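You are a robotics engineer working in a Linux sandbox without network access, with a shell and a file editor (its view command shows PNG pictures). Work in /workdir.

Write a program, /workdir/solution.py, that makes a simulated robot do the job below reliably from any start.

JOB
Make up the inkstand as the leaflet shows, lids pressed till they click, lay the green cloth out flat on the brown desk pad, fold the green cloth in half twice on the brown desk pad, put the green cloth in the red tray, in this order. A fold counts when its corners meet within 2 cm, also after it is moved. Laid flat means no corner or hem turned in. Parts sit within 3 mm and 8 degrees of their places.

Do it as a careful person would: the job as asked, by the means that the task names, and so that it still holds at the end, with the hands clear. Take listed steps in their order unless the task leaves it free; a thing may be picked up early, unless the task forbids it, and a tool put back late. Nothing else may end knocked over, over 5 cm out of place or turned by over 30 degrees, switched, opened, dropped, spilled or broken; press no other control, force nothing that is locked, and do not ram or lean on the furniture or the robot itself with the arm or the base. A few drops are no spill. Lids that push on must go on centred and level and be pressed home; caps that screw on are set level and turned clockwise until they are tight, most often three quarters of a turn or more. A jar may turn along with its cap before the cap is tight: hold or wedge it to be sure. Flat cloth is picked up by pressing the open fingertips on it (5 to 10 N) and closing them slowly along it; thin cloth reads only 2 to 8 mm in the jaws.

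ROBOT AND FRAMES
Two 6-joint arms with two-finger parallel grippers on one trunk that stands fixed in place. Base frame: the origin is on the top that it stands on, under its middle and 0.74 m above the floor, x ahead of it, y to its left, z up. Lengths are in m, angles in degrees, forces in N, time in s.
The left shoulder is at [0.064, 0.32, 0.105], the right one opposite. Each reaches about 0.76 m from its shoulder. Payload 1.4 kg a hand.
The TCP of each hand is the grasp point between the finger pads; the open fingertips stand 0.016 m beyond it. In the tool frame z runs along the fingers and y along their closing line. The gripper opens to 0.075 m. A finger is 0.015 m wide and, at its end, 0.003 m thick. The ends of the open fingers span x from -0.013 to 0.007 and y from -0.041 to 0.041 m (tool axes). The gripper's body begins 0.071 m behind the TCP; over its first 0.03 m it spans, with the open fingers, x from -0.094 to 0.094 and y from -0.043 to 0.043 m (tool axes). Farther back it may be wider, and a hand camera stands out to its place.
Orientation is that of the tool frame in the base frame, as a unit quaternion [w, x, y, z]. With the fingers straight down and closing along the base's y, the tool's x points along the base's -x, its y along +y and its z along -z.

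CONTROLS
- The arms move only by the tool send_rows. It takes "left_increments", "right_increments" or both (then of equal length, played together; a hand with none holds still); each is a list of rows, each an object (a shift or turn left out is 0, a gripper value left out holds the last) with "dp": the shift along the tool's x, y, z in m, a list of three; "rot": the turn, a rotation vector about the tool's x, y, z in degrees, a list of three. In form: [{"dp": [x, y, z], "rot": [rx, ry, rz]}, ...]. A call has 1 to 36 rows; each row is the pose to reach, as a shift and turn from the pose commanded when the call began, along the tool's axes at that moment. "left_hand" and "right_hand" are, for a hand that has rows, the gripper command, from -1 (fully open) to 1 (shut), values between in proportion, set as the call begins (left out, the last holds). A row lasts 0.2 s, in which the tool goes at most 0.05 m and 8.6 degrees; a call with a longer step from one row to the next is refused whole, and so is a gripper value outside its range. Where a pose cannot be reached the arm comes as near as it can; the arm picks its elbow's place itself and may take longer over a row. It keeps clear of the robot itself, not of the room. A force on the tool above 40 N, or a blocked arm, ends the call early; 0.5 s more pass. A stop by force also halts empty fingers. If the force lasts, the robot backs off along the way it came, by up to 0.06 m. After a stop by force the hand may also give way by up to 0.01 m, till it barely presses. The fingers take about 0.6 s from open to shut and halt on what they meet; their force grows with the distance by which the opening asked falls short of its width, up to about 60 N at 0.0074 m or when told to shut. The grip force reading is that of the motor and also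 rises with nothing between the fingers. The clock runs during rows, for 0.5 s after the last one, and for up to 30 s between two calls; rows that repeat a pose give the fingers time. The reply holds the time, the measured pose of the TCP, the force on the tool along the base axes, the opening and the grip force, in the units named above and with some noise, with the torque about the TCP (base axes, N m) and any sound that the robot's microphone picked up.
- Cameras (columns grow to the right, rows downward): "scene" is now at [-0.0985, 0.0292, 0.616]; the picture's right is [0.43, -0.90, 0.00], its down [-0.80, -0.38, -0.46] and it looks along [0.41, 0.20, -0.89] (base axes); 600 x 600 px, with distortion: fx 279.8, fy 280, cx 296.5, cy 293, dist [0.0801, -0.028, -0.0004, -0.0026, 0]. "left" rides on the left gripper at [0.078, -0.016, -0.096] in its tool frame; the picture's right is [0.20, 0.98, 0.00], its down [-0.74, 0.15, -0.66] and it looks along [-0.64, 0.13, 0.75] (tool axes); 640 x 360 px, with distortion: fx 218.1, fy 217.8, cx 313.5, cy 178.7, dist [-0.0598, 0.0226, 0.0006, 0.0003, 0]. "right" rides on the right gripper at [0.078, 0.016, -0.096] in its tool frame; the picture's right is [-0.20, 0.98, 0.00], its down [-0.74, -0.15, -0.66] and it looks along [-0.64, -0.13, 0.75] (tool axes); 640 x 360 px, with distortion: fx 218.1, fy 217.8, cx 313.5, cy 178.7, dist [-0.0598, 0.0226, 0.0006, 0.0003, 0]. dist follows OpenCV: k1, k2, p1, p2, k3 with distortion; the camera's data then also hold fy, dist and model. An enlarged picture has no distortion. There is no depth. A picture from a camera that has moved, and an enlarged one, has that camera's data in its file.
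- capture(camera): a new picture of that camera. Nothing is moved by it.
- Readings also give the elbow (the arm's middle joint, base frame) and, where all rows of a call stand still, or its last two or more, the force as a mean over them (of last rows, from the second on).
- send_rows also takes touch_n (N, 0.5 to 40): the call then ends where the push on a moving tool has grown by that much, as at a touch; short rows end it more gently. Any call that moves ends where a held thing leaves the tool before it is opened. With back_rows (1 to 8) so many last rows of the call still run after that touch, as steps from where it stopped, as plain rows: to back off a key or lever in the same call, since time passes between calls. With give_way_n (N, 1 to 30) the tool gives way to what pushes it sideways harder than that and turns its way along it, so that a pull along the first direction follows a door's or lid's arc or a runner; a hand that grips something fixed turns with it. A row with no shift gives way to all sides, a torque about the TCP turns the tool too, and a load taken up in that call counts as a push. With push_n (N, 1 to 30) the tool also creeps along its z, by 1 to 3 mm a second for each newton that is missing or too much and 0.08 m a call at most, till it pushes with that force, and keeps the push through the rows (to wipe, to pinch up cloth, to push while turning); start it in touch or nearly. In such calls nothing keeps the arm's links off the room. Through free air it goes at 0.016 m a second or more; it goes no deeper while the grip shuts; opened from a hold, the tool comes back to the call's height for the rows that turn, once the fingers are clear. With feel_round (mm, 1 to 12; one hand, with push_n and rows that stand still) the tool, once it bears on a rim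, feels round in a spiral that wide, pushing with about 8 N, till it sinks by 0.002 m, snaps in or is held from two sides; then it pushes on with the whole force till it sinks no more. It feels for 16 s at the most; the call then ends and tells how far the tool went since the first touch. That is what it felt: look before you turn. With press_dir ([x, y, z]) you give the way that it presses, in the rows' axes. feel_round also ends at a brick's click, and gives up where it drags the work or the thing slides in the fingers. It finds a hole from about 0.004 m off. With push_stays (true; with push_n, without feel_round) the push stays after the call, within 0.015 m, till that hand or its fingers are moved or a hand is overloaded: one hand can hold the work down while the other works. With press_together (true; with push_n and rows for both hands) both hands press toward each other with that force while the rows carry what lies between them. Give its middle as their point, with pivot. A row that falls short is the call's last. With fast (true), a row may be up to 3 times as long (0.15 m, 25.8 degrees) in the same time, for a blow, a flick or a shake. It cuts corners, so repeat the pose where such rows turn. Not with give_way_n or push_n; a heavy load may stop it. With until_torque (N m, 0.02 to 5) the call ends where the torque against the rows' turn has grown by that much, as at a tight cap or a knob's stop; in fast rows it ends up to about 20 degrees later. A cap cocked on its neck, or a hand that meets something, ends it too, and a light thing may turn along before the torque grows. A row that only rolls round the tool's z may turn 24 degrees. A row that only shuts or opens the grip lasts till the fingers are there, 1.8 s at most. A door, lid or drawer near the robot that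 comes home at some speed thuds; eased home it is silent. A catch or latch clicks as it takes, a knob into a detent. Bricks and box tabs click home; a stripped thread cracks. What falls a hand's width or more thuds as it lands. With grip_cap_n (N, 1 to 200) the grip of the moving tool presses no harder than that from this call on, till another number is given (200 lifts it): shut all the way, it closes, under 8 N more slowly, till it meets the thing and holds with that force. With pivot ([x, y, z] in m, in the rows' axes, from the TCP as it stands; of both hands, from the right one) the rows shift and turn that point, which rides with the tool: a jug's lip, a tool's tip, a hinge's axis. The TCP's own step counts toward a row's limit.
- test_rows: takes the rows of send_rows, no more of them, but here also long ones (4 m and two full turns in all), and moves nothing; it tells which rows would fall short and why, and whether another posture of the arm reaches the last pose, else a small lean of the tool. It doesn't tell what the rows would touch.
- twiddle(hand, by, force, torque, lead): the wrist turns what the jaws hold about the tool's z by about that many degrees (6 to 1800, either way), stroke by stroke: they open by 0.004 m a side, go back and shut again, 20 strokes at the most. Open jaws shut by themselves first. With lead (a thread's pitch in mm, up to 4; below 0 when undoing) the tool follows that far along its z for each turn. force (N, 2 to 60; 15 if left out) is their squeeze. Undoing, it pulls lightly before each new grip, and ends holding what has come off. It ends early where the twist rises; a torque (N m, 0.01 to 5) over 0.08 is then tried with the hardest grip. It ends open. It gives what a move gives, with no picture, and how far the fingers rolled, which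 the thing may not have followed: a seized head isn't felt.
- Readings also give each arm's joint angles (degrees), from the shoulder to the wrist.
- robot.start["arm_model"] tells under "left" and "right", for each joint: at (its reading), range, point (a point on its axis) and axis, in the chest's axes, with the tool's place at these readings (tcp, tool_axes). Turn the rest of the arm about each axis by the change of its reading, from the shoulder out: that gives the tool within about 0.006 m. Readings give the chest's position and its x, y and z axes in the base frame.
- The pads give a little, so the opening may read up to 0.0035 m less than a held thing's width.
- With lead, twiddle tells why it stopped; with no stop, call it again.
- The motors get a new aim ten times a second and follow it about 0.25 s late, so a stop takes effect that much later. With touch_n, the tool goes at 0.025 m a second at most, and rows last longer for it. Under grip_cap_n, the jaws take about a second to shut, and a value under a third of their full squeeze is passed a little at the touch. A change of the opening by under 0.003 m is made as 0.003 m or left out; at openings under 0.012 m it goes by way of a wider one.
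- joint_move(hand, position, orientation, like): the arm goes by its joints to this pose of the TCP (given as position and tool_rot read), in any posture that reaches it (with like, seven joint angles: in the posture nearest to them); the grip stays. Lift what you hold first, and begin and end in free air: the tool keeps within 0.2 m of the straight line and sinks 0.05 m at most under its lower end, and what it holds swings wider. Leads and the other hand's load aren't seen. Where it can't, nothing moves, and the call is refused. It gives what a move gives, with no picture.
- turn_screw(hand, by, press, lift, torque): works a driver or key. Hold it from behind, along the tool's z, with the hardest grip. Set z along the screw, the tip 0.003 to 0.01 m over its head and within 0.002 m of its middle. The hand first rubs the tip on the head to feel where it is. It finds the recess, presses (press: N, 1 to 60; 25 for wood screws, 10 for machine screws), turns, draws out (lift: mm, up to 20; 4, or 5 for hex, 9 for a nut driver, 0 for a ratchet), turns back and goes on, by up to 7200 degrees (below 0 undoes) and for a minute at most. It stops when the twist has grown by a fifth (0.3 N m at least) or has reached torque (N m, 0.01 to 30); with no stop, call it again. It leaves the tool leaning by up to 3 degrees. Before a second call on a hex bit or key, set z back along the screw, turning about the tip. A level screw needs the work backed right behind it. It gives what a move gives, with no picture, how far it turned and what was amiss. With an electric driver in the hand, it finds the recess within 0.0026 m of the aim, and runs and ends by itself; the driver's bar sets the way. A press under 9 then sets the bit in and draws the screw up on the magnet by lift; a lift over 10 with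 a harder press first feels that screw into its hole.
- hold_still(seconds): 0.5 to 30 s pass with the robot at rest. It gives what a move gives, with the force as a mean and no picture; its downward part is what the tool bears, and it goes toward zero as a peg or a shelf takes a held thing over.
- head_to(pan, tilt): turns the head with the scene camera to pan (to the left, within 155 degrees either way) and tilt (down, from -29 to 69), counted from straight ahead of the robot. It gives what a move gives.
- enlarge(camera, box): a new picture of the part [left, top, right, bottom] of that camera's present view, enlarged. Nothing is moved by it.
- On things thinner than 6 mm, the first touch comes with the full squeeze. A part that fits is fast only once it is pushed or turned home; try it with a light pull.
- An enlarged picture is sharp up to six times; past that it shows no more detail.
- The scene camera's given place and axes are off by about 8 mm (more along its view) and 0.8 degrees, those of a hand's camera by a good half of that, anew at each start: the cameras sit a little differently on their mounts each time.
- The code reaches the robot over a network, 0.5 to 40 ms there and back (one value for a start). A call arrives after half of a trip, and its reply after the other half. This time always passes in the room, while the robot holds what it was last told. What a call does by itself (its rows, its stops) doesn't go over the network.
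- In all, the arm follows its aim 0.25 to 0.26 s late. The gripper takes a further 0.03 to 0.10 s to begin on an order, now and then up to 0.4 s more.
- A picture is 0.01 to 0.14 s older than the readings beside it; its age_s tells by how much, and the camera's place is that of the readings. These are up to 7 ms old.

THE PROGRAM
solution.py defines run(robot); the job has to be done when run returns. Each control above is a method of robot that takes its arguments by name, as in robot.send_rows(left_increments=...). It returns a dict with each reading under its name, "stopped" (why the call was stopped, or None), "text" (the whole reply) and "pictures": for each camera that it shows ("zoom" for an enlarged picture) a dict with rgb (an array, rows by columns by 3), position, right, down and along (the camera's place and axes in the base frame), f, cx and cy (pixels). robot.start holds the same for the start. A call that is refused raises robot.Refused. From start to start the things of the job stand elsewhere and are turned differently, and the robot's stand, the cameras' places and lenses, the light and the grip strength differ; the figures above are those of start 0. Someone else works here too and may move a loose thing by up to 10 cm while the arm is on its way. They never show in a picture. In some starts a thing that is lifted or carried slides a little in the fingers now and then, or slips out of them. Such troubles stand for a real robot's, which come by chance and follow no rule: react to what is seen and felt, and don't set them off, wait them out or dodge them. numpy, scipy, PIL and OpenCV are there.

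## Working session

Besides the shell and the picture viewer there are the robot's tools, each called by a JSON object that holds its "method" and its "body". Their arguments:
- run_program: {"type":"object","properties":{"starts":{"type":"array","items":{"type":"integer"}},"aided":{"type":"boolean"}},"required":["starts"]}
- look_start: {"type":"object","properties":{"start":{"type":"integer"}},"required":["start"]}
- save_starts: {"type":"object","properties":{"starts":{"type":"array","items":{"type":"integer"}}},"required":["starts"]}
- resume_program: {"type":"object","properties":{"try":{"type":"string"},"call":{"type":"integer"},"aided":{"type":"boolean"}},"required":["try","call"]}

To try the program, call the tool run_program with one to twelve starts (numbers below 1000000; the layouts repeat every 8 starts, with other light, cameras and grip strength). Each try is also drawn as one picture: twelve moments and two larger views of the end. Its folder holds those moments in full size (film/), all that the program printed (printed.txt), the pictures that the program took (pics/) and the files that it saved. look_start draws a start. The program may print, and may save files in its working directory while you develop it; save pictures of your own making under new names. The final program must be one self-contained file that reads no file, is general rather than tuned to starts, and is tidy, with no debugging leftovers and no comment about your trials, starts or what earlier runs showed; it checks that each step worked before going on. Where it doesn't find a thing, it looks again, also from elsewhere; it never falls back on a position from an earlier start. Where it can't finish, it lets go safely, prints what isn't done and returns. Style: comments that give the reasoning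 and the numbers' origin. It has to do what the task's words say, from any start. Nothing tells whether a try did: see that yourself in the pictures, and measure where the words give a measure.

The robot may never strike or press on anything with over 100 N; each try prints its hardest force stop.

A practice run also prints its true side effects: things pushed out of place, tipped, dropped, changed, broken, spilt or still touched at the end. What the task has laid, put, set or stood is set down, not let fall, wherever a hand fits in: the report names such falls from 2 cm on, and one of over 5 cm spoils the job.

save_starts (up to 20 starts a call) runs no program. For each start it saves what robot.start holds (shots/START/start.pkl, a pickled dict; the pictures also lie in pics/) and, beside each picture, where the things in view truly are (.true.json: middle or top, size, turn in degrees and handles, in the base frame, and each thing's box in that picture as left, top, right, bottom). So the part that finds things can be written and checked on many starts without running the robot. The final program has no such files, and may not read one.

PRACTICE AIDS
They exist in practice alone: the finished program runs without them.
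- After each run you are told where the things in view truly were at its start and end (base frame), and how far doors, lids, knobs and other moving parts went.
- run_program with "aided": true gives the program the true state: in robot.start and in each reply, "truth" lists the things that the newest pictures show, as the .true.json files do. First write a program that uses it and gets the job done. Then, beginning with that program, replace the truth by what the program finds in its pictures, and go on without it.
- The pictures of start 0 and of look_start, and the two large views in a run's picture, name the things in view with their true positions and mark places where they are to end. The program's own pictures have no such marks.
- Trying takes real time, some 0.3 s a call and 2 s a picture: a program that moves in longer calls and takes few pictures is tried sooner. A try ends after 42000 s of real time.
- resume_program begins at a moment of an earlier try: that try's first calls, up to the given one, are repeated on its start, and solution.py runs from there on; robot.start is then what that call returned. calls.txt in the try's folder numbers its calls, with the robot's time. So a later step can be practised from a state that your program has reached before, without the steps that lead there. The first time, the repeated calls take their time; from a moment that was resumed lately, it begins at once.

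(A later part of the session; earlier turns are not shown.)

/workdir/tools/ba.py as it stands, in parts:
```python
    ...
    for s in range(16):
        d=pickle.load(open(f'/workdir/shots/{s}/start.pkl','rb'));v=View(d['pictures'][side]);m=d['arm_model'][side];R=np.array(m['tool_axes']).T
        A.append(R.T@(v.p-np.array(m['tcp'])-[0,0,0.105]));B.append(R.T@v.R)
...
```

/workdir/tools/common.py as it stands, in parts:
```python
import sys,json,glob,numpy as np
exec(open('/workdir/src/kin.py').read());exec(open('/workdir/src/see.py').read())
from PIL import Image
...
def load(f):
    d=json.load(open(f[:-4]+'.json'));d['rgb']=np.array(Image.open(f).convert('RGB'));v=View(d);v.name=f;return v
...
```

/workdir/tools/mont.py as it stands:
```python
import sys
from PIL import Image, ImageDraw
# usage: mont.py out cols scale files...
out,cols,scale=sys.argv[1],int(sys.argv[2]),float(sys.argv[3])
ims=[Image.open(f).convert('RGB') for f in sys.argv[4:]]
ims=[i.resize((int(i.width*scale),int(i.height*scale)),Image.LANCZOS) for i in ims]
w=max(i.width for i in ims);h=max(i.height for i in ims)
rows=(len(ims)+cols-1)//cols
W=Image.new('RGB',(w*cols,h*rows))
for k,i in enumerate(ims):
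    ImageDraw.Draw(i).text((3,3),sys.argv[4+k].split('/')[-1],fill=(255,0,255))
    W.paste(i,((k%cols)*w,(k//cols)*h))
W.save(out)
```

```bash
cd /workdir && mkdir -p old && mv src/kin.py src/see.py src/arm0.py old/ && sed -i "s#/workdir/src/kin.py#/workdir/old/kin.py#;s#/workdir/src/see.py#/workdir/old/see.py#" tools/common.py && cp tools/common.py old/ && cat > src/a_geo.py <<'EOF'
import copy

import cv2
import numpy as np
from scipy import ndimage
from scipy.spatial.transform import Rotation


class Trouble(Exception):
    """A step has failed and cannot be put right."""


# ---------------------------------------------------------------- geometry

UP = np.array([0.0, 0.0, 1.0])


def rot(axis, degrees):
    c, s = np.cos(np.radians(degrees)), np.sin(np.radians(degrees))
    if axis == 'x':
        return np.array([[1, 0, 0], [0, c, -s], [0, s, c]])
    if axis == 'y':
        return np.array([[c, 0, s], [0, 1, 0], [-s, 0, c]])
    return np.array([[c, -s, 0], [s, c, 0], [0, 0, 1]])


def turn(vector):
    return Rotation.from_rotvec(np.array(vector, float), degrees=True).as_matrix()


def turn_of(R):
    return Rotation.from_matrix(R).as_rotvec(degrees=True)


def wrap(angle, period=360.0):
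    return (angle + period / 2) % period - period / 2


def length(v):
    return np.linalg.norm(v, axis=-1)


def unit(v):
    return v / np.maximum(length(v), 1e-12)[..., None]


def heading(v):
    return float(np.degrees(np.arctan2(v[1], v[0])))


def toward(degrees):
    return np.array([np.cos(np.radians(degrees)), np.sin(np.radians(degrees))])


def at(xy, z):
    """Points of the desk's plane, raised to the height z."""
    xy = np.asarray(xy, float)[..., :2]
    return np.concatenate([xy, np.broadcast_to(z, xy.shape[:-1])[..., None]], -1)


def down(yaw, pitch=0.0, roll=0.0):
    """Fingers down, the hand's camera facing the heading yaw; pitch swings the tips that way."""
    return rot('z', yaw) @ rot('y', -pitch) @ rot('x', roll) @ np.diag([-1.0, 1.0, -1.0])


def placed(points, where):
    """Points given in a thing's own axes, for the thing standing at (x, y, yaw)."""
    return np.asarray(points, float) @ rot('z', where[2]).T + [where[0], where[1], 0.0]


# -------------------------------------------------------------- kinematics

# Link sizes and ranges as robot.start['arm_model'] gives them; its third joint does not move.
FOOT = {'left': np.array([0.06, 0.30, 0.105]), 'right': np.array([0.06, -0.30, 0.105])}
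SHOULDER_OUT, UPPER_ARM, FOREARM, WRIST = 0.02, 0.264, np.array([0.245, 0.0, 0.06]), 0.074
TCP_FROM_WRIST = np.array([0.044, 0.0, 0.1663])
RANGES = np.array([[-148, 173], [-88, 118], [2, 175], [-88, 88], [2, 178], [-118, 118]], float)
ELBOW_STRAIGHT = np.degrees(np.arctan2(FOREARM[2], FOREARM[0]))
MIRROR = {'left': -1.0, 'right': 1.0}


def forward(side, q):
    """Pose (p, R) of the TCP at the joint angles q."""
    m = MIRROR[side]
    R = rot('z', m * q[0])
    p = FOOT[side] + R[:, 0] * SHOULDER_OUT
    for angle, link in ((q[1], [0, 0, UPPER_ARM]), (q[2] - 90, FOREARM), (q[3], [WRIST, 0, 0])):
        R = R @ rot('y', angle)
        p = p + R @ link
    R = R @ rot('z', m * (90 - q[4])) @ rot('x', m * q[5]) @ rot('y', 90)
    return p + R @ TCP_FROM_WRIST, R


def inverse(side, p, R):
    """Joint angles (elbow up) for a pose of the TCP; too far out, the arm is just stretched."""
    m = MIRROR[side]
    wrist = p - R @ TCP_FROM_WRIST - FOOT[side]
    azimuth = heading(wrist)
    R = rot('z', -azimuth) @ R
    swing = np.degrees(np.arcsin(np.clip(R[1, 2], -1, 1)))
    pitch = wrap(heading([R[0, 2], -R[2, 2]]) - 90) + 90
    out = length(wrist[:2]) - SHOULDER_OUT - WRIST * np.cos(np.radians(pitch))
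    up = wrist[2] + WRIST * np.sin(np.radians(pitch))
    span, fore = np.hypot(out, up), length(FOREARM)
    bend = np.arccos(np.clip((span ** 2 - UPPER_ARM ** 2 - fore ** 2) / (2 * UPPER_ARM * fore), -1, 1))
    lift = np.arccos(np.clip((span ** 2 + UPPER_ARM ** 2 - fore ** 2) / (2 * UPPER_ARM * span), -1, 1))
    shoulder, elbow = np.degrees(np.arctan2(out, up) - lift), np.degrees(bend) + ELBOW_STRAIGHT
    roll = heading(((rot('y', pitch) @ rot('z', swing)).T @ R[:, 1])[1:])
    return np.array([m * azimuth, shoulder, elbow, pitch - shoulder - elbow + 90, 90 - m * swing, m * roll])


def margin(side, p, R):
    """Degrees left to the nearest joint limit; a nearly straight elbow counts as one."""
    q = inverse(side, p, R)
    return min((q - RANGES[:, 0]).min(), (RANGES[:, 1] - q).min(), q[2] - ELBOW_STRAIGHT - 10)


# ----------------------------------------------------------- least squares

def jacobian(function, x, steps):
    base = function(x)
    return base, np.stack([(function(x + step) - base) / step.sum() for step in np.diag(steps)], -1)


class Estimate:
    """Named groups of unknowns with priors, fitted to all observations by robust Gauss-Newton."""

    def __init__(self):
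        self.slots, self.terms = {}, []
        self.x, self.prior, self.sd, self.cov = np.zeros(0), np.zeros(0), np.zeros(0), np.zeros((0, 0))

    def add(self, name, value, sd):
        old, sd = len(self.x), np.asarray(sd, float)
        value = np.broadcast_to(value, sd.shape)
        self.slots[name] = np.arange(old, old + len(sd))
        self.x, self.prior, self.sd = np.r_[self.x, value], np.r_[self.prior, value], np.r_[self.sd, sd]
        cov = np.diag(self.sd ** 2)
        cov[:old, :old] = self.cov
        self.cov = cov

    def __getitem__(self, name):
        return self.x[self.slots[name]]

    def index(self, names):
        return np.concatenate([self.slots[name] for name in names])

    def belief(self, names):
        i = self.index(names)
        return self.x[i], self.cov[np.ix_(i, i)]

    def observe(self, names, residual):
        """Take in one more observation; residual gives its misfit in standard deviations."""
        self.terms.append((self.index(names), residual))
        for _ in range(12):
            H, g = np.diag(self.sd ** -2), (self.x - self.prior) * self.sd ** -2
            for i, term in self.terms:
                r, J = jacobian(term, self.x[i], self.sd[i] * 1e-3)
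                weight = 1 / (1 + (r / max(1.5, 2 * np.median(np.abs(r)))) ** 2)
                H[np.ix_(i, i)] += J.T @ (J * weight[:, None])
                g[i] += J.T @ (r * weight)
            self.cov = np.linalg.inv(H)
            step = self.cov @ g
            self.x = self.x - step
            if np.abs(step / self.sd).max() < 0.01:
                break


EOF
cat > src/b_see.py <<'EOF'
# ---------------------------------------------------------------- pictures

class View:
    """A picture with its camera; the columns of R are the picture's right, down and along."""

    def __init__(self, picture):
        self.rgb = np.asarray(picture['rgb'], np.float32)
        self.size = np.array(self.rgb.shape[1::-1])
        u, _, v = np.linalg.svd(np.array([picture['right'], picture['down'], picture['along']], float).T)
        self.p, self.R = np.array(picture['position'], float), u @ v
        self.f = np.array([picture['f'], picture.get('fy', picture['f'])], float)
        self.c = np.array([picture['cx'], picture['cy']], float) - 0.5  # count from pixel centres
        self.dist = np.array(picture.get('dist', np.zeros(5)), float)
        self.lens = np.zeros(3)  # errors of the given lens data: scale, and centre in radians

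    def moved(self, p, R, lens=None):
        view = copy.copy(self)
        view.p, view.R, view.lens = p, R, self.lens if lens is None else lens
        return view

    def pixels(self, D):
        """Pixels of points that are given in the camera's own axes."""
        xy = D[..., :2] / np.maximum(D[..., 2:], 0.005) * (1 + self.lens[0]) + self.lens[1:]
        if self.dist.any():
            k1, k2, p1, p2, _ = self.dist
            x, y = xy[..., 0], xy[..., 1]
            r2 = np.minimum(x * x + y * y, 3.5)  # the polynomial holds only within the picture
            s = 1 + k1 * r2 + k2 * r2 * r2
            xy = np.stack([x * s + 2 * p1 * x * y + p2 * (r2 + 2 * x * x),
                           y * s + p1 * (r2 + 2 * y * y) + 2 * p2 * x * y], -1)
        return xy * self.f + self.c

    def project(self, points):
        return self.pixels((np.asarray(points, float) - self.p) @ self.R)

    def rays(self, uv):
        uv = np.asarray(uv, float)
        D = at((uv - self.c) / self.f, 1.0)
        for _ in range(8 if self.dist.any() else 2):
            D[..., :2] += (uv - self.pixels(D)) / self.f
        return unit(D) @ self.R.T

    def on_level(self, uv, z):
        """Where the rays through these pixels come down to the height z."""
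        d = self.rays(uv)
        return self.p + d * ((z - self.p[2]) / np.minimum(d[..., 2], -1e-3))[..., None]

    def inside(self, uv, border=3):
        return ((uv > border) & (uv < self.size - 1 - border)).all(-1)


def sample(image, uv):
    """Bilinear lookup of an image at an array of pixels."""
    flat = np.clip(np.asarray(uv, np.float32).reshape(-1, 2), -1e4, 1e4)
    table = np.pad(flat, ((0, -len(flat) % 1024), (0, 0))).reshape(-1, 1024, 2)
    out = cv2.remap(image, table, None, cv2.INTER_LINEAR, borderMode=cv2.BORDER_REPLICATE)
    return out.reshape((-1,) + image.shape[2:])[:len(flat)].reshape(np.shape(uv)[:-1] + image.shape[2:])


def blur(image, sigma):
    return cv2.GaussianBlur(np.asarray(image, np.float32), (0, 0), sigma)


class Plan:
    """A grid over the desk; the first index runs along x, the second along y."""

    def __init__(self, low, high, cell):
        self.low, self.cell = np.array(low, float), cell
        self.xy = np.stack(np.meshgrid(*(np.arange(a, b, cell) for a, b in zip(low, high)), indexing='ij'), -1)

    def picture(self, view, z):
        """The level z as the view shows it, seen from straight above, and which cells are in view."""
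        uv = view.project(at(self.xy, z))
        return sample(view.rgb, uv), view.inside(uv)

    def pixel(self, xy):
        return ((np.asarray(xy)[..., :2] - self.low) / self.cell)[..., ::-1]

    def place(self, pixel):
        return np.asarray(pixel, float)[..., ::-1] * self.cell + self.low


# An outline is an array (n, 2, 3) of edge elements: a point and one a hair further along the edge.
# Seen from above, the surface that the outline belongs to lies on its left.

def segment(a, b, n):
    a, b = np.asarray(a, float), np.asarray(b, float)
    points = a + (b - a) * ((np.arange(n) + 1) / (n + 1))[:, None]
    return np.stack([points, points + unit(b - a) * 1e-4], 1)


def polygon(corners, n):
    return np.concatenate([segment(a, b, n) for a, b in zip(corners, np.roll(corners, -1, 0))])


def rectangle(x, y, z, size_x, size_y):
    return at(np.array([[-1, -1], [1, -1], [1, 1], [-1, 1]]) * [size_x / 2, size_y / 2] + [x, y], z)


def arc(x, y, z, radius, n, start=0.0, sweep=360.0):
    a = np.radians(start + sweep * (np.arange(n) + 0.5) / n)[:, None] + np.sign(sweep) * np.array([0, 1e-3])
    return at(np.stack([x + radius * np.cos(a), y + radius * np.sin(a)], -1), z)


def normals(elements):
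    """Unit vectors toward the left of edge elements in a picture."""
    t = unit(elements[..., 1, :] - elements[..., 0, :])
    return np.stack([t[..., 1], -t[..., 0]], -1)


def contrast(change, tint):
    """A change of colour as one number: along the tint, or its size where no tint is expected."""
    return length(change) if tint is None else (change * tint).sum(-1)


def find_edges(view, elements, tint, reach, least):
    """Search across each element for its edge: the points, their normals and which were found."""
    n = normals(elements)
    s = np.arange(-reach - 1.5, reach + 1.51, 0.5)
    lines = elements[:, 0, None] + n[:, None] * s[:, None]
    along = n[:, None, ::-1] * [1, -1]
    # Lens blur mixes light, not grey values, so edges are located in squared values; the
    # logarithm then makes their strength independent of shadow and exposure.
    light = np.mean([sample(view.rgb, lines + k * along) for k in (-2, -1, 0, 1, 2)], 0) ** 2 + 100
    light = ndimage.gaussian_filter1d(light, 1.5, axis=1, mode='nearest')
    level = ndimage.uniform_filter1d(light, 41, axis=1, mode='nearest')
    rise = contrast((light[:, 2:] - light[:, :-2]) / (2 * level[:, 1:-1]), None if tint is None else tint[..., None, :])
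    s = s[1:-1]
    peak = np.zeros_like(rise)
    peak[:, 1:-1] = np.where((rise[:, 1:-1] >= rise[:, 2:]) & (rise[:, 1:-1] >= rise[:, :-2]), rise[:, 1:-1], 0)
    k = np.clip(np.argmax(peak * np.exp(-(s / reach) ** 2), 1), 1, len(s) - 2)
    i = np.arange(len(k))
    a, b, c = rise[i, k - 1], rise[i, k], rise[i, k + 1]
    offset = s[k] + 0.5 * np.clip(0.5 * (a - c) / np.minimum(a - 2 * b + c, -1e-9), -1, 1)
    points = elements[:, 0] + n * offset[:, None]
    return points, n, (peak[i, k] > least) & view.inside(points)


class EdgeFit:
    """Lays an outline that depends on some unknowns onto the edges of a picture.

    outline(x) gives the edge elements in pixels; x0 and cov say what is known of x beforehand.
    hidden is an image that is 1 where something else is known to be in front.
    """

    def __init__(self, view, outline, x0, cov, tint=None, hidden=None, strong=0.15):
        self.view, self.outline, self.tint, self.strong = view, outline, tint, strong
        self.hidden = np.zeros(view.rgb.shape[:2], np.float32) if hidden is None else hidden
        values, vectors = np.linalg.eigh(cov)
        self.x0, self.root = np.array(x0, float), vectors * np.sqrt(np.maximum(values, 1e-18))
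        z = self.search()
        for reach in (6.0, 3.5, 2.5, 2.5):
            z = self.refine(z, reach)
        self.x, self.surprise = self.x0 + self.root @ z, float(length(z))
        self.found &= np.abs(self.misfit(self.x, True)) < 1.0
        self.count = int(self.found.sum())
        self.share = self.count / max(self.visible(outline(self.x)[:, 0]).sum(), 1)

    def visible(self, uv):
        return self.view.inside(uv) & (sample(self.hidden, uv) < 0.5)

    def search(self):
        """Random search from coarse to fine, in units of the prior's standard deviations."""
        rng = np.random.default_rng(0)
        z, scale = np.zeros(len(self.x0)), 1.3
        while True:
            elements, J = jacobian(lambda w: self.outline(self.x0 + self.root @ w), z, np.full(len(z), 0.01))
            near = np.flatnonzero(self.view.inside(elements[:, 0], -40))
            if len(near) < 8:
                return z
            near = near[::1 + len(near) // 160]
            elements, J = elements[near], J[near, 0]
            spread = scale * np.median(np.sqrt((J ** 2).sum((1, 2))))
            if spread < 2.5:
                return z
            soft = min(max(spread / 7, 1.0), 8.0)
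            image, across = np.log(blur(self.view.rgb, soft) + 10), normals(elements) * 1.5 * soft
            tries = z + scale * rng.normal(size=(2500, len(z))) * (np.arange(2500) > 0)[:, None]
            uv = elements[:, 0] + ((tries - z) @ J.reshape(-1, len(z)).T).reshape(len(tries), -1, 2)
            tint = self.tint if self.tint is None or self.tint.ndim == 1 else self.tint[near]
            rise = np.tanh(contrast(sample(image, uv + across) - sample(image, uv - across), tint) / self.strong)
            seen = self.visible(uv)
            score = (rise * seen).sum(1) / np.maximum(seen.sum(1), 0.8 * np.median(seen.sum(1)) + 1)
            # Keep only the part of the step that shows in the picture.
            flat, best = J.reshape(-1, len(z)), tries[score.argmax()]
            z = np.linalg.solve(flat.T @ flat + np.eye(len(z)) * len(flat) * (soft / 8) ** 2, flat.T @ (flat @ best))
            scale *= 0.45

    def refine(self, z, reach):
        elements = self.outline(self.x0 + self.root @ z)
        self.points, self.across, self.found = find_edges(self.view, elements, self.tint, reach, self.strong / 10)
        self.found &= self.visible(self.points)
        for _ in range(3):
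            r, J = jacobian(lambda w: self.misfit(self.x0 + self.root @ w), z, np.full(len(z), 0.001))
            weight = 1 / (1 + (r / (reach / 5)) ** 2) / 0.5 ** 2  # an edge is good to half a pixel
            self.information = J.T @ (J * weight[:, None]) + np.eye(len(z))
            z = z - np.linalg.solve(self.information, J.T @ (r * weight) + z)
        return z

    def misfit(self, x, everywhere=False):
        """Pixels between the outline and the edges found."""
        r = ((self.outline(x)[:, 0] - self.points) * self.across).sum(1)
        return r if everywhere else r[self.found]


def locate(view, outline, z, tint, strong, plan, yaws):
    """Search a plan for a level outline at the height z: its (x, y, yaw) and a score up to 1."""
    image, seen = plan.picture(view, z)
    image = contrast(np.log(blur(image, 1.0) + 10), tint).astype(np.float32)
    slope = np.dstack(np.gradient(image)) * 3 / strong
    size = np.maximum(length(slope), 1e-6)
    slope = (slope * (np.tanh(size) / size * seen)[..., None]).astype(np.float32)
    half = int(length(outline[:, 0, :2]).max() / plan.cell) + 2
    slope = np.pad(slope, ((half, half), (half, half), (0, 0)))
    best = (-1.0, None)
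    for yaw in yaws:
        turned = placed(outline, (0, 0, yaw))[..., :2]
        cells = np.round(turned[:, 0] / plan.cell).astype(int) + half
        kernel = np.zeros((2 * half + 1, 2 * half + 1, 2), np.float32)
        np.add.at(kernel, (cells[:, 0], cells[:, 1]), -normals(turned) / len(cells))
        score = cv2.matchTemplate(slope, kernel, cv2.TM_CCORR)
        cell = np.unravel_index(score.argmax(), score.shape)
        if score[cell] > best[0]:
            best = (float(score[cell]), np.r_[plan.xy[cell], yaw])
    return best[1], best[0]


EOF
cat > src/c_rig.py <<'EOF'
# ------------------------------------------------------------------- arms

FULL_OPENING = 0.076  # m of opening for a gripper command of -1; the jaws stop at 0.075
TIP = 0.016           # the fingertips stand this far beyond the TCP
# Each start has its own errors. The arm: six joint offsets and the sag of three joints (degrees)
# and a shift of the whole (m). A camera: turn (degrees) and shift (m) on its mount, and its lens.
ARM_SD = [1.2, 1.0, 1.0, 3.0, 3.0, 3.0, 0.7, 1.2, 1.2, 0.012, 0.012, 0.006]
HAND_CAMERA_SD = [0.5] * 3 + [0.006] * 3 + [0.006] * 3
HEAD_CAMERA_SD = [0.9] * 3 + [0.010] * 3 + [0.006] * 3
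PLAY_SD = [0.08, 0.08, 0.08, 0.2, 0.2, 0.2]  # degrees; backlash, different after every move


def true_joints(q, errors):
    """Joint angles as they truly are, from those read. A joint sags as its load reaches out."""
    upper, fore, hand = np.radians([q[1], q[1] + q[2] - ELBOW_STRAIGHT, q[1] + q[2] + q[3]])
    hand_out = np.sin(hand) * np.sin(np.radians(q[4]))
    fore_out = np.sin(fore) - 1 + 0.3 * hand_out
    sag = errors[6:9] * [np.sin(upper) - 0.3 + 0.7 * fore_out, fore_out, hand_out]
    return q + errors[:6] + np.r_[0, sag, 0, 0]


class Arm:
    """One arm. All poses that go in and out are true ones; only aim and read are the motors'."""

    def __init__(self, rig, side):
        self.rig, self.side = rig, side
        start = rig.robot.start
        self.take_readings(start)
        self.aim, self.opening = self.read, self.width
        model, camera = start['arm_model'][side], View(start['pictures'][side])
        R = Rotation.from_matrix(np.array(model['tool_axes']).T).as_matrix()
        self.mount = (R.T @ (camera.p - self.read[0]), R.T @ camera.R)
        self.lens = camera.moved(*self.mount)  # the whole picture, in the tool's axes
        self.unknowns = [side + ' arm', side + ' camera']
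        rig.model.add(self.unknowns[0], 0.0, ARM_SD)
        rig.model.add(self.unknowns[1], 0.0, HAND_CAMERA_SD)

    def take_readings(self, reply):
        w, x, y, z = reply[self.side + '_tool_rot']
        self.read = (np.array(reply[self.side + '_position'], float), Rotation.from_quat([x, y, z, w]).as_matrix())
        self.width = reply[self.side + '_width']
        self.force = np.array(reply[self.side + '_ft_force'], float)

    def truly(self, pose):
        errors = self.rig.model[self.unknowns[0]]
        p, R = forward(self.side, true_joints(inverse(self.side, *pose), errors))
        return p + errors[9:], R

    def as_read(self, pose):
        errors = self.rig.model[self.unknowns[0]]
        wanted = inverse(self.side, pose[0] - errors[9:], pose[1])
        q = wanted
        for _ in range(3):
            q = q + wanted - true_joints(q, errors)
        return forward(self.side, q)

    @property
    def pose(self):
        return self.truly(self.read)

    @property
    def goal(self):
        return self.truly(self.aim)

    def margin(self, p, R):
        return margin(self.side, *self.as_read((np.asarray(p, float), R)))

    def line(self, p, R=None, step=0.03, start=None):
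        """Poses along a straight line; 7 degrees a row stay under the limit of 8.6."""
        p0, R0 = start or self.goal
        p, vector = np.asarray(p, float), turn_of(R0.T @ (R0 if R is None else R))
        n = max(1, int(np.ceil(max(length(p - p0) / step, length(vector) / 7))))
        return [(p0 + (p - p0) * k / n, R0 @ turn(vector * k / n)) for k in range(1, n + 1)]

    def sweep(self, p, R, step=0.035, start=None):
        """Poses on the way along which all joints turn evenly, so that none meets its limit."""
        a, b = (inverse(self.side, *self.as_read(pose)) for pose in (start or self.goal, (np.asarray(p, float), R)))
        n = 2
        while True:
            poses = [forward(self.side, a + (b - a) * k / n) for k in range(n + 1)]
            worst = max(max(length(u[0] - v[0]) / step, length(turn_of(u[1].T @ v[1])) / 7)
                        for u, v in zip(poses, poses[1:]))
            if worst <= 1:
                return [self.truly(pose) for pose in poses[1:]]
            n = max(n + 1, int(n * worst))

    def follow(self, poses, opening=None, **options):
        return self.rig.play({self: poses}, {} if opening is None else {self: opening}, **options)

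    def move(self, p, R=None, step=0.03, **options):
        return self.follow(self.line(p, R, step), **options)

    def swing(self, p, R, **options):
        return self.follow(self.sweep(p, R), **options)

    def grip(self, opening, rows=3, **options):
        return self.follow([self.goal] * rows, opening, rest=0, **options)

    def camera(self, view, x):
        """The view as it truly is, given x: the errors of arm and camera and the joints' play."""
        p, R = forward(self.side, true_joints(view.joints, x[:12]) + x[21:27])
        p = p + x[9:12]
        seen = view.moved(p + R @ (self.mount[0] + x[15:18]), R @ turn(x[12:15]) @ self.mount[1], x[18:21])
        seen.tool = (p, R)
        return seen

    def from_tool(self, view, x=None):
        """The view in the tool's axes."""
        x = self.rig.model[self.unknowns[1]] if x is None else x
        return view.moved(self.mount[0] + x[3:6], turn(x[:3]) @ self.mount[1], x[6:9])

    def look(self, points=None, border=10):
        """A picture from the hand; with points (in the tool's axes), enlarged around them."""
        view = self.rig.shoot(self.side, self.from_tool(self.lens), points, border)
        return self.adopt(view)

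    def adopt(self, view):
        R = view.R @ self.mount[1].T
        view.joints, view.width = inverse(self.side, view.p - R @ self.mount[0], R), self.width
        return self.camera(view, np.r_[self.rig.model.belief(self.unknowns)[0], np.zeros(6)])

    def fingers_in(self, view, grow=0.002):
        """An image that is 1 where the gripper hides the view (hulls measured in its pictures)."""
        mask, local = np.zeros(view.rgb.shape[:2], np.float32), self.from_tool(view)
        finger = np.array([[0.007, 0, 0.017], [0.007, 0.004, 0.017], [0.0, 0, 0.017], [0.009, 0.008, -0.006],
                           [0.009, 0.027, -0.052], [0.009, 0, -0.052], [-0.035, 0, -0.045], [-0.08, 0, -0.07],
                           [-0.03, 0.03, -0.08], [-0.015, 0, -0.012]])
        hulls = [(finger + [0, view.width / 2, 0]) * [1, s, 1] for s in (-1, 1)]
        hulls.append(np.array([[x, y, z] for y in (-0.07, 0.07) for x, z in ((-0.095, -0.066), (0.0, -0.11))]))
        for hull in hulls:
            corners = cv2.convexHull(np.round(np.clip(local.project(hull), -9999, 9999)).astype(np.int32))
            cv2.fillConvexPoly(mask, corners, 1.0)
            cv2.polylines(mask, [corners], True, 1.0, 1 + int(2 * grow * view.f[0] / 0.12))
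        return mask


class Rig:
    """The robot, with a model of the errors of its arms and cameras that it fits as it looks."""

    def __init__(self, robot):
        self.robot, self.model = robot, Estimate()
        self.model.add('head camera', 0.0, HEAD_CAMERA_SD)
        self.left, self.right = Arm(self, 'left'), Arm(self, 'right')
        self.head = View(robot.start['pictures']['scene'])

    def play(self, paths, openings=None, rest=2, free=True, **options):
        """Move the arms along their lists of poses, together; returns the last reply.

        rest rows let the lagging arms arrive. free says that the move ends touching nothing.
        """
        n = max(len(path) for path in paths.values()) + rest
        paths = {arm: [arm.as_read(pose) for pose in path] for arm, path in paths.items()}
        paths = {arm: path + path[-1:] * (n - len(path)) for arm, path in paths.items()}
        for arm, opening in (openings or {}).items():
            arm.opening = opening
            options[arm.side + '_hand'] = float(np.clip(1 - 2 * opening / FULL_OPENING, -1, 1))
        done = 0
        while done < n:
            # A call takes 36 rows, and a turn is told without ambiguity up to half a circle.
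            count = 1
            while done + count < n and count < 36 and all(
                    length(turn_of(arm.aim[1].T @ path[done + count][1])) < 165 for arm, path in paths.items()):
                count += 1
            rows = {arm.side + '_increments': [{'dp': (arm.aim[1].T @ (p - arm.aim[0])).tolist(),
                                                'rot': turn_of(arm.aim[1].T @ R).tolist()}
                                               for p, R in path[done:done + count]] for arm, path in paths.items()}
            reply = self.robot.send_rows(**rows, **options)
            done += count
            reply['cut'] = bool(reply['stopped']) or 'out of reach' in reply['text']
            for arm in (self.left, self.right):
                arm.take_readings(reply)
            for arm, path in paths.items():
                arm.aim = path[done - 1]
                # Stops and pushes shift the commanded pose unseen; at rest it is the pose read.
                astray = length(arm.aim[0] - arm.read[0]) > 0.002 or length(turn_of(arm.aim[1].T @ arm.read[1])) > 0.8
                if reply['cut'] or 'push_n' in options or (free and rest and done == n and astray):
                    arm.aim = arm.read
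            if reply['cut']:
                break
        return reply

    def shoot(self, camera, whole, points, border):
        if points is None:
            return View(self.robot.capture(camera=camera)['pictures'][camera])
        uv = whole.project(points).reshape(-1, 2)
        low, high = np.clip(uv.min(0) - border, 0, whole.size), np.clip(uv.max(0) + border, 0, whole.size)
        half = whole.size / 2 * max(((high - low) / whole.size).max(), 1 / 6)  # sharp up to six times
        middle = np.clip((low + high) / 2, half, whole.size - half)
        box = np.round(np.r_[middle - half, middle + half]).astype(int).tolist()
        return View(self.robot.enlarge(camera=camera, box=box)['pictures']['zoom'])

    def turn_head(self, pan, tilt):
        self.robot.head_to(pan=pan, tilt=tilt)
        self.head = self.shoot('scene', self.head, None, 0)

    def head_camera(self, view, x):
        p, R = view.given
        return view.moved(p + R @ x[3:6], R @ turn(x[:3]), x[6:9])

    def look(self, points=None, border=6):
        """A picture from the head; with points, enlarged around them."""
        return self.adopt(self.shoot('scene', self.adopt(self.head), points, border))

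    def adopt(self, view):
        view.given = (view.p, view.R)
        return self.head_camera(view, self.model['head camera'])


EOF
cat > src/d_cal.py <<'EOF'
# ------------------------------------------------------------ calibration

DESK = Plan((-0.10, -0.42), (0.50, 0.82), 0.004)  # all of the desk that lies before the arms
PAD_SIDE = 0.42
PAD_OUTLINE = polygon(rectangle(0, 0, 0.0003, PAD_SIDE, PAD_SIDE), 70)
BROWN = np.array([1.0, -0.6, -0.4])  # the pad against the grey desk, in logarithms of red, green, blue


def find_fingertips(shown, gone, local):
    """Pixels of the two open fingertips: what is dark in one picture and not in the other."""
    a, b = (blur(view.rgb[..., 0], 0.8) ** 2 + 1 for view in (shown, gone))
    b *= np.median(a / b)
    dark = a < 0.35 * b
    if dark.sum() < 500:
        return None
    cover = cv2.resize((b - a) / np.maximum(b - np.median(a[dark]), 900), None, fx=3, fy=3, interpolation=cv2.INTER_CUBIC)
    labels, count = ndimage.label(ndimage.binary_opening(cover > 0.5, iterations=3))
    if count < 2:
        return None
    tips = []
    for label in 1 + np.argsort(np.bincount(labels.ravel())[1:])[-2:]:
        rays = local.rays((np.argwhere(labels == label)[:, ::-1] + 0.5) / 3 - 0.5)
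        points = local.p - rays * (local.p[0] / rays[:, :1])  # on the plane of the two fingers
        end = points[:, 2].max()
        tips.append([0.0, points[points[:, 2] > end - 0.0015, 1].mean(), end])
    tips = np.array(sorted(tips, key=lambda tip: tip[1]))
    plausible = abs(tips[0, 2] - tips[1, 2]) < 0.003 and 0.06 < tips[1, 1] - tips[0, 1] < 0.1
    return local.project(tips) if plausible else None


def learn_fingertips(arm):
    """Tie the hand's camera to its fingers. The hand must be open over a bright, plain ground."""
    around = np.array([[x, y, z] for x in (-0.004, 0.016) for y in (-0.052, 0.052) for z in (0.0, 0.03)])
    arm.grip(FULL_OPENING)
    shown = arm.look(around)
    arm.grip(0.004)
    gone = arm.look(around)
    arm.grip(FULL_OPENING)
    pixels = find_fingertips(shown, gone, arm.from_tool(shown))
    if pixels is None:
        return False
    # Where a finger's outline ends, measured against cameras calibrated by turning the wrist.
    tips = np.array([[0.0056, s * (shown.width / 2 + 0.00155), TIP] for s in (-1, 1)])
    arm.rig.model.observe(arm.unknowns[1:], lambda x: (arm.from_tool(shown, x).project(tips) - pixels).ravel() / 0.5)
    return True


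def learn_from(arm, marks):
    """Fit the arm's errors to one more picture of things of known shape; marks: (name, outline, tint, strong)."""
    model, view = arm.rig.model, arm.look()
    play = 'play %d' % len(model.slots)
    model.add(play, 0.0, PLAY_SD)
    used = False
    for name, outline, tint, strong in marks:
        names = arm.unknowns + [play, name]
        fit = EdgeFit(view, lambda x, o=outline: arm.camera(view, x).project(placed(o, x[27:])),
                      *model.belief(names), tint, arm.fingers_in(view), strong)
        DEBUG_FIT('learn ' + name, fit)
        if fit.count >= 40 and fit.share > 0.45 and fit.surprise < 7:
            model.observe(names, lambda x, f=fit: f.misfit(x) / 0.5)
            used = True
    return used


def learn_pad(rig):
    """Find the desk pad from the head and fit the head camera to its square."""
    where, score = locate(rig.look(), PAD_OUTLINE, 0.0, BROWN, 0.15, DESK, np.arange(-45, 45, 1.5))
    if score < 0.25:
        return False
    view = rig.look(placed(rectangle(0, 0, 0, PAD_SIDE, PAD_SIDE), where), 12)
    sd = [0.015, 0.015, 2.0]
    fit = EdgeFit(view, lambda x: rig.head_camera(view, x).project(placed(PAD_OUTLINE, x[9:])),
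                  np.r_[np.zeros(9), where], np.diag(np.r_[HEAD_CAMERA_SD, sd] ** 2), BROWN)
    DEBUG_FIT('pad %.2f' % score, fit)
    if fit.share < 0.5:
        return False
    rig.model.add('pad', where, sd)
    rig.model.observe(['head camera', 'pad'], lambda x: fit.misfit(x) / 0.5)
    return True


PAD_MARK = ('pad', PAD_OUTLINE, BROWN, 0.15)


EOF
cat > src/dbg.py <<'EOF'
# ---- development only
import time, pickle, os, sys
from PIL import Image
np.set_printoptions(precision=4, suppress=True, linewidth=220)
_n = [0]; _log = open('log.txt', 'a'); _T0 = time.time(); _calls = [0]; _t = [0.0]; TRUTH = {}
def LOG(*a):
    print('[%d %.0fs]' % (_calls[0], _t[0]), *a, file=_log, flush=True)
def SAVE(name, im):
    _n[0] += 1
    Image.fromarray(np.clip(im, 0, 255).astype(np.uint8)).save('d%03d_%s.jpg' % (_n[0], name.split(' ')[0]), quality=88)
    return _n[0]
def DRAW(v, Es, sc=1):
    im = cv2.resize(np.clip(v.rgb if hasattr(v, 'rgb') else v, 0, 255).astype(np.uint8), None, fx=sc, fy=sc, interpolation=cv2.INTER_CUBIC)
    for E, col in zip(Es, [(0, 255, 0), (255, 0, 255), (0, 255, 255), (0, 0, 255)] * 9):
        for q in np.asarray(E).reshape(-1, 2):
            cv2.circle(im, tuple(int(round(t)) for t in np.clip((q + 0.5) * sc - 0.5, -9, 9999)), 1, col, -1)
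    return im
def DEBUG_FIT(name, fit):
    uv = fit.outline(fit.x)[:, 0]
    im = DRAW(fit.view, [uv[fit.found], uv[~fit.found]])
    im[cv2.Canny((fit.hidden * 255).astype(np.uint8), 50, 100) > 0] = (0, 0, 255)
    k = SAVE(name, im)
    LOG('fit', k, name, 'n', fit.count, 'share %.2f surprise %.1f rms %.2f' % (fit.share, fit.surprise, fit.misfit(fit.x).std() if fit.count else 0))
class Spy:
    def __init__(s, robot):
        s._r = robot; s.start = robot.start; s.Refused = robot.Refused; s.note(robot.start)
    def note(s, r):
        T = r.get('truth') or []
        if isinstance(T, dict): T = T.get('things', [])
        for n in set(t['name'] for t in T): TRUTH[n] = [t for t in T if t['name'] == n]
    def __getattr__(s, k):
        def f(**kw):
            r = getattr(s._r, k)(**kw); _calls[0] += 1; _t[0] = r.get('t', _t[0]); s.note(r)
            if k not in ('capture', 'enlarge'):
                extra = [l for l in r['text'].split('\n') if not l.startswith(('left_', 'right_', 'chest', 'head', 't:', 'left joints allow', 'right joints allow'))]
                if extra: LOG('   >>', k, extra)
            return r
        return f
def CLOTH(tag=''):
    for t in TRUTH.get('green cloth', []):
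        LOG('CLOTH', tag, t.get('own_corners'), t.get('lies_open'), t.get('top_z'), {k: t[k] for k in t if k not in ('name', 'centre', 'corners', 'top_z', 'own_corners', 'lies_open', 'box')})
def MARK(rig, tag, **extra):
    m = rig.model
    pickle.dump(dict(model=(m.slots, m.x, m.prior, m.sd, m.cov), arms=[(a.aim, a.opening, a.mount, a.lens.__dict__) for a in (rig.left, rig.right)], head=rig.head.__dict__, start=rig.robot.start, calls=_calls[0], extra=extra), open('mark_%s.pkl' % tag, 'wb'))
    LOG('MARK', tag)
def RESUME(robot, path):
    d = pickle.load(open(path, 'rb')); robot = Spy(robot); robot.start = d['start']; rig = Rig(robot); m = rig.model
    m.slots, m.x, m.prior, m.sd, m.cov = d['model']; rig.head.__dict__ = d['head']; _calls[0] = d['calls']
    r = robot.hold_still(seconds=0.5)
    for a, s in zip((rig.left, rig.right), d['arms']):
        a.aim, a.opening, a.mount, a.lens.__dict__ = s; a.take_readings(r)
    return rig, d['extra']
EOF
cat > src/exp.py <<'EOF'
def run(robot):
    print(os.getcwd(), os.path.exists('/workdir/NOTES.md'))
    rig = Rig(Spy(robot)); L, R = rig.left, rig.right
    rig.turn_head(30, 60)
    print(learn_pad(rig), rig.model['pad'], rig.model['head camera'])
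    R.swing([0.36, -0.03, 0.17], down(50, 25))
    R.swing([0.33, 0.03, 0.12], down(85, 15))
    print(learn_fingertips(R))
    for p, o in [([0.33, 0.03, 0.12], (85, 15)), ([0.30, -0.06, 0.15], (70, 5)), ([0.20, -0.04, 0.15], (120, 5)), ([0.28, 0.04, 0.14], (10, 5, 15)), ([0.32, 0.06, 0.22], (60, 30)), ([0.34, 0.16, 0.12], (60, 30)), ([0.33, -0.05, 0.10], (140, 0, -15))]:
        LOG(R.margin(p, down(*o)))
        R.swing(p, down(*o)); learn_from(R, [PAD_MARK])
    R.swing([0.38, -0.25, 0.15], down(10, 10))
    L.swing([0.2, 0.55, 0.2], down(20, 25))
    L.swing([0.33, 0.33, 0.2], down(0, 25))
    L.swing([0.33, 0.28, 0.12], down(-85))
    print(learn_fingertips(L))
    for p, o in [([0.33, 0.28, 0.12], (-85, 0)), ([0.31, 0.12, 0.13], (-45, 5)), ([0.28, 0.22, 0.16], (0, 5)), ([0.31, 0.33, 0.15], (45, 5)), ([0.18, 0.10, 0.14], (-100, 10))]:
        LOG(L.margin(p, down(*o)))
        L.swing(p, down(*o)); learn_from(L, [PAD_MARK])
    L.swing([0.33, 0.33, 0.2], down(0, 25))
    L.swing([0.10, 0.60, 0.2], down(80, 25))
    m = rig.model
    for k in m.slots:
        if 'play' not in k: LOG(k, m[k], '\n   sd', np.sqrt(np.diag(m.belief([k])[1])))
    MARK(rig, 'cal')
EOF
cat > tools/b.sh <<'EOF'
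#!/bin/bash
cd /workdir/src; cat [a-y]_*.py dbg.py ${1:-exp.py} > ../solution.py; python3 -m py_compile ../solution.py
EOF
chmod +x tools/b.sh; tools/b.sh
```

```text
(no output)
```

{"method": "run_program", "body": {"starts": [0], "aided": true}}

```text
start 0: the program ran to its end; ended at 69 s after 46 calls; force stops 0; side effects: none; picture: runs/010_start0/film.png
truly, at the start (base frame, m): inkstand base middle [0.11, 0.538, 0.015], turned 94.0 degrees; inkwell middle [0.278, 0.631, 0.027], turned 97.0 degrees; pen socket middle [0.375, 0.525, 0.022], turned 92.0 degrees; desk pen middle [0.355, 0.474, 0.066], turned 92.0 degrees; inkwell middle [0.35, 0.634, 0.027], turned 88.0 degrees; pen socket middle [0.259, 0.522, 0.022], turned 92.0 degrees; desk pen middle [0.283, 0.471, 0.066], turned 92.0 degrees; sand shaker middle [0.317, 0.524, 0.028], turned 92.0 degrees; inkwell lid middle [0.351, 0.574, 0.015], turned 92.0 degrees; inkwell lid middle [0.279, 0.571, 0.015], turned 92.0 degrees; green cloth middle [0.185, 0.217, 0.025], its own corners [[0.276, 0.157, 0.006], [0.256, 0.236, 0.001], [0.128, 0.3, 0.001], [0.152, 0.144, 0.001]], 18% lying open; brown desk pad top [0.2, 0.215, 0.0], turned 90.0 degrees; red tray inside top [0.235, -0.137, 0.005], turned 90.0 degrees; inkstand leaflet middle [-0.139, 0.569, 0.133], turned 78.0 degrees; red tray middle [0.235, -0.137, 0.011], turned 90.0 degrees; inkstand parts tray middle [0.316, 0.558, 0.019], turned 92.0 degrees
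truly, at the end (base frame, m): inkstand base middle [0.11, 0.538, 0.015], turned 94.0 degrees; pen socket middle [0.375, 0.525, 0.022], turned 92.0 degrees; desk pen middle [0.355, 0.474, 0.066], turned 92.0 degrees; desk pen middle [0.283, 0.471, 0.066], turned 92.0 degrees; sand shaker middle [0.317, 0.524, 0.028], turned 92.0 degrees; green cloth middle [0.185, 0.217, 0.025], its own corners [[0.276, 0.157, 0.006], [0.256, 0.236, 0.001], [0.128, 0.3, 0.001], [0.152, 0.144, 0.001]], 18% lying open; brown desk pad top [0.2, 0.215, 0.0], turned 90.0 degrees; red tray inside top [0.235, -0.137, 0.005], turned 90.0 degrees; red tray middle [0.235, -0.137, 0.011], turned 90.0 degrees; inkstand leaflet middle [-0.139, 0.569, 0.133], turned 78.0 degrees; inkstand parts tray middle [0.316, 0.558, 0.019], turned 92.0 degrees
/workdir/runs/010_start0 True
True [ 0.199   0.2153 -0.6651] [-0.0222  0.5543 -0.2648 -0.0025  0.001   0.0015  0.0004  0.0007 -0.    ]
True
True
```

```bash
cd /workdir && cat runs/010_start0/log.txt; python3 tools/mont.py pics/m.png 4 0.75 $(ls runs/010_start0/d*.jpg | tail -12)
```

```text
[4 1s] fit 1 pad 0.81 n 248 share 0.89 surprise 0.9 rms 0.05
[11 11s] 16.12490891219818
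[13 12s] fit 2 learn pad n 161 share 0.86 surprise 0.9 rms 0.06
[13 12s] 8.838125219078705
[15 14s] fit 3 learn pad n 180 share 0.86 surprise 2.0 rms 0.11
[15 14s] 10.61053202405624
[17 17s] fit 4 learn pad n 162 share 0.79 surprise 1.9 rms 0.11
[17 17s] 20.20853838909089
[19 21s] fit 5 learn pad n 117 share 1.00 surprise 1.1 rms 0.06
[19 21s] 18.434067442049184
[21 24s] fit 6 learn pad n 114 share 0.85 surprise 1.2 rms 0.14
[21 24s] 19.346808737153342
[23 26s] fit 7 learn pad n 96 share 0.93 surprise 1.8 rms 0.18
[23 26s] 28.40784018522791
[25 29s] fit 8 learn pad n 129 share 0.78 surprise 2.1 rms 0.25
[34 46s] 13.701855326458528
[36 48s] fit 9 learn pad n 99 share 0.86 surprise 1.5 rms 0.07
[36 48s] 10.835726365646224
[38 50s] fit 10 learn pad n 98 share 1.00 surprise 1.5 rms 0.04
[38 50s] 5.7841244101264095
[40 53s] fit 11 learn pad n 120 share 1.00 surprise 1.3 rms 0.06
[40 53s] 7.755964344865703
[42 56s] fit 12 learn pad n 85 share 0.85 surprise 0.7 rms 0.04
[42 56s] 12.879398839916291
[44 61s] fit 13 learn pad n 102 share 0.86 surprise 1.7 rms 0.08
[46 68s] head camera [-0.0166  0.4055 -0.5258  0.0012 -0.0002  0.0022  0.0005  0.0007 -0.0001] 
   sd [0.1765 0.2844 0.4765 0.0061 0.0052 0.0043 0.0049 0.0016 0.0031]
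[46 68s] left arm [ 0.6673 -0.4243 -0.03   -2.3535  0.314   2.7187  0.0951  0.2465  0.1781 -0.0081  0.0023 -0.0011] 
   sd [0.5898 0.3464 0.7475 0.7385 0.1692 0.3565 0.5313 1.1864 1.1624 0.0065 0.006  0.0032]
[46 68s] left camera [ 0.0268 -0.3433 -0.0435  0.0049 -0.004   0.0035 -0.0034 -0.002  -0.003 ] 
   sd [0.1721 0.2504 0.1738 0.0005 0.0005 0.0006 0.0042 0.0024 0.004 ]
[46 68s] right arm [-0.5342  0.4015 -0.1857  2.0434  0.6295 -1.1815 -0.0689 -0.1254  0.8658  0.0024  0.002  -0.0016] 
   sd [0.5707 0.301  0.55   0.5454 0.1526 0.2616 0.2904 1.0953 0.5675 0.0068 0.0061 0.0023]
[46 68s] right camera [ 0.1587  0.0733 -0.3557  0.003   0.0037 -0.0029 -0.0018  0.0006  0.0003] 
   sd [0.1239 0.2086 0.1515 0.0005 0.0004 0.0005 0.0034 0.0012 0.0032]
[46 68s] pad [ 0.2012  0.2143 -0.364 ] 
   sd [0.0062 0.0062 0.5495]
[46 68s] MARK cal
```

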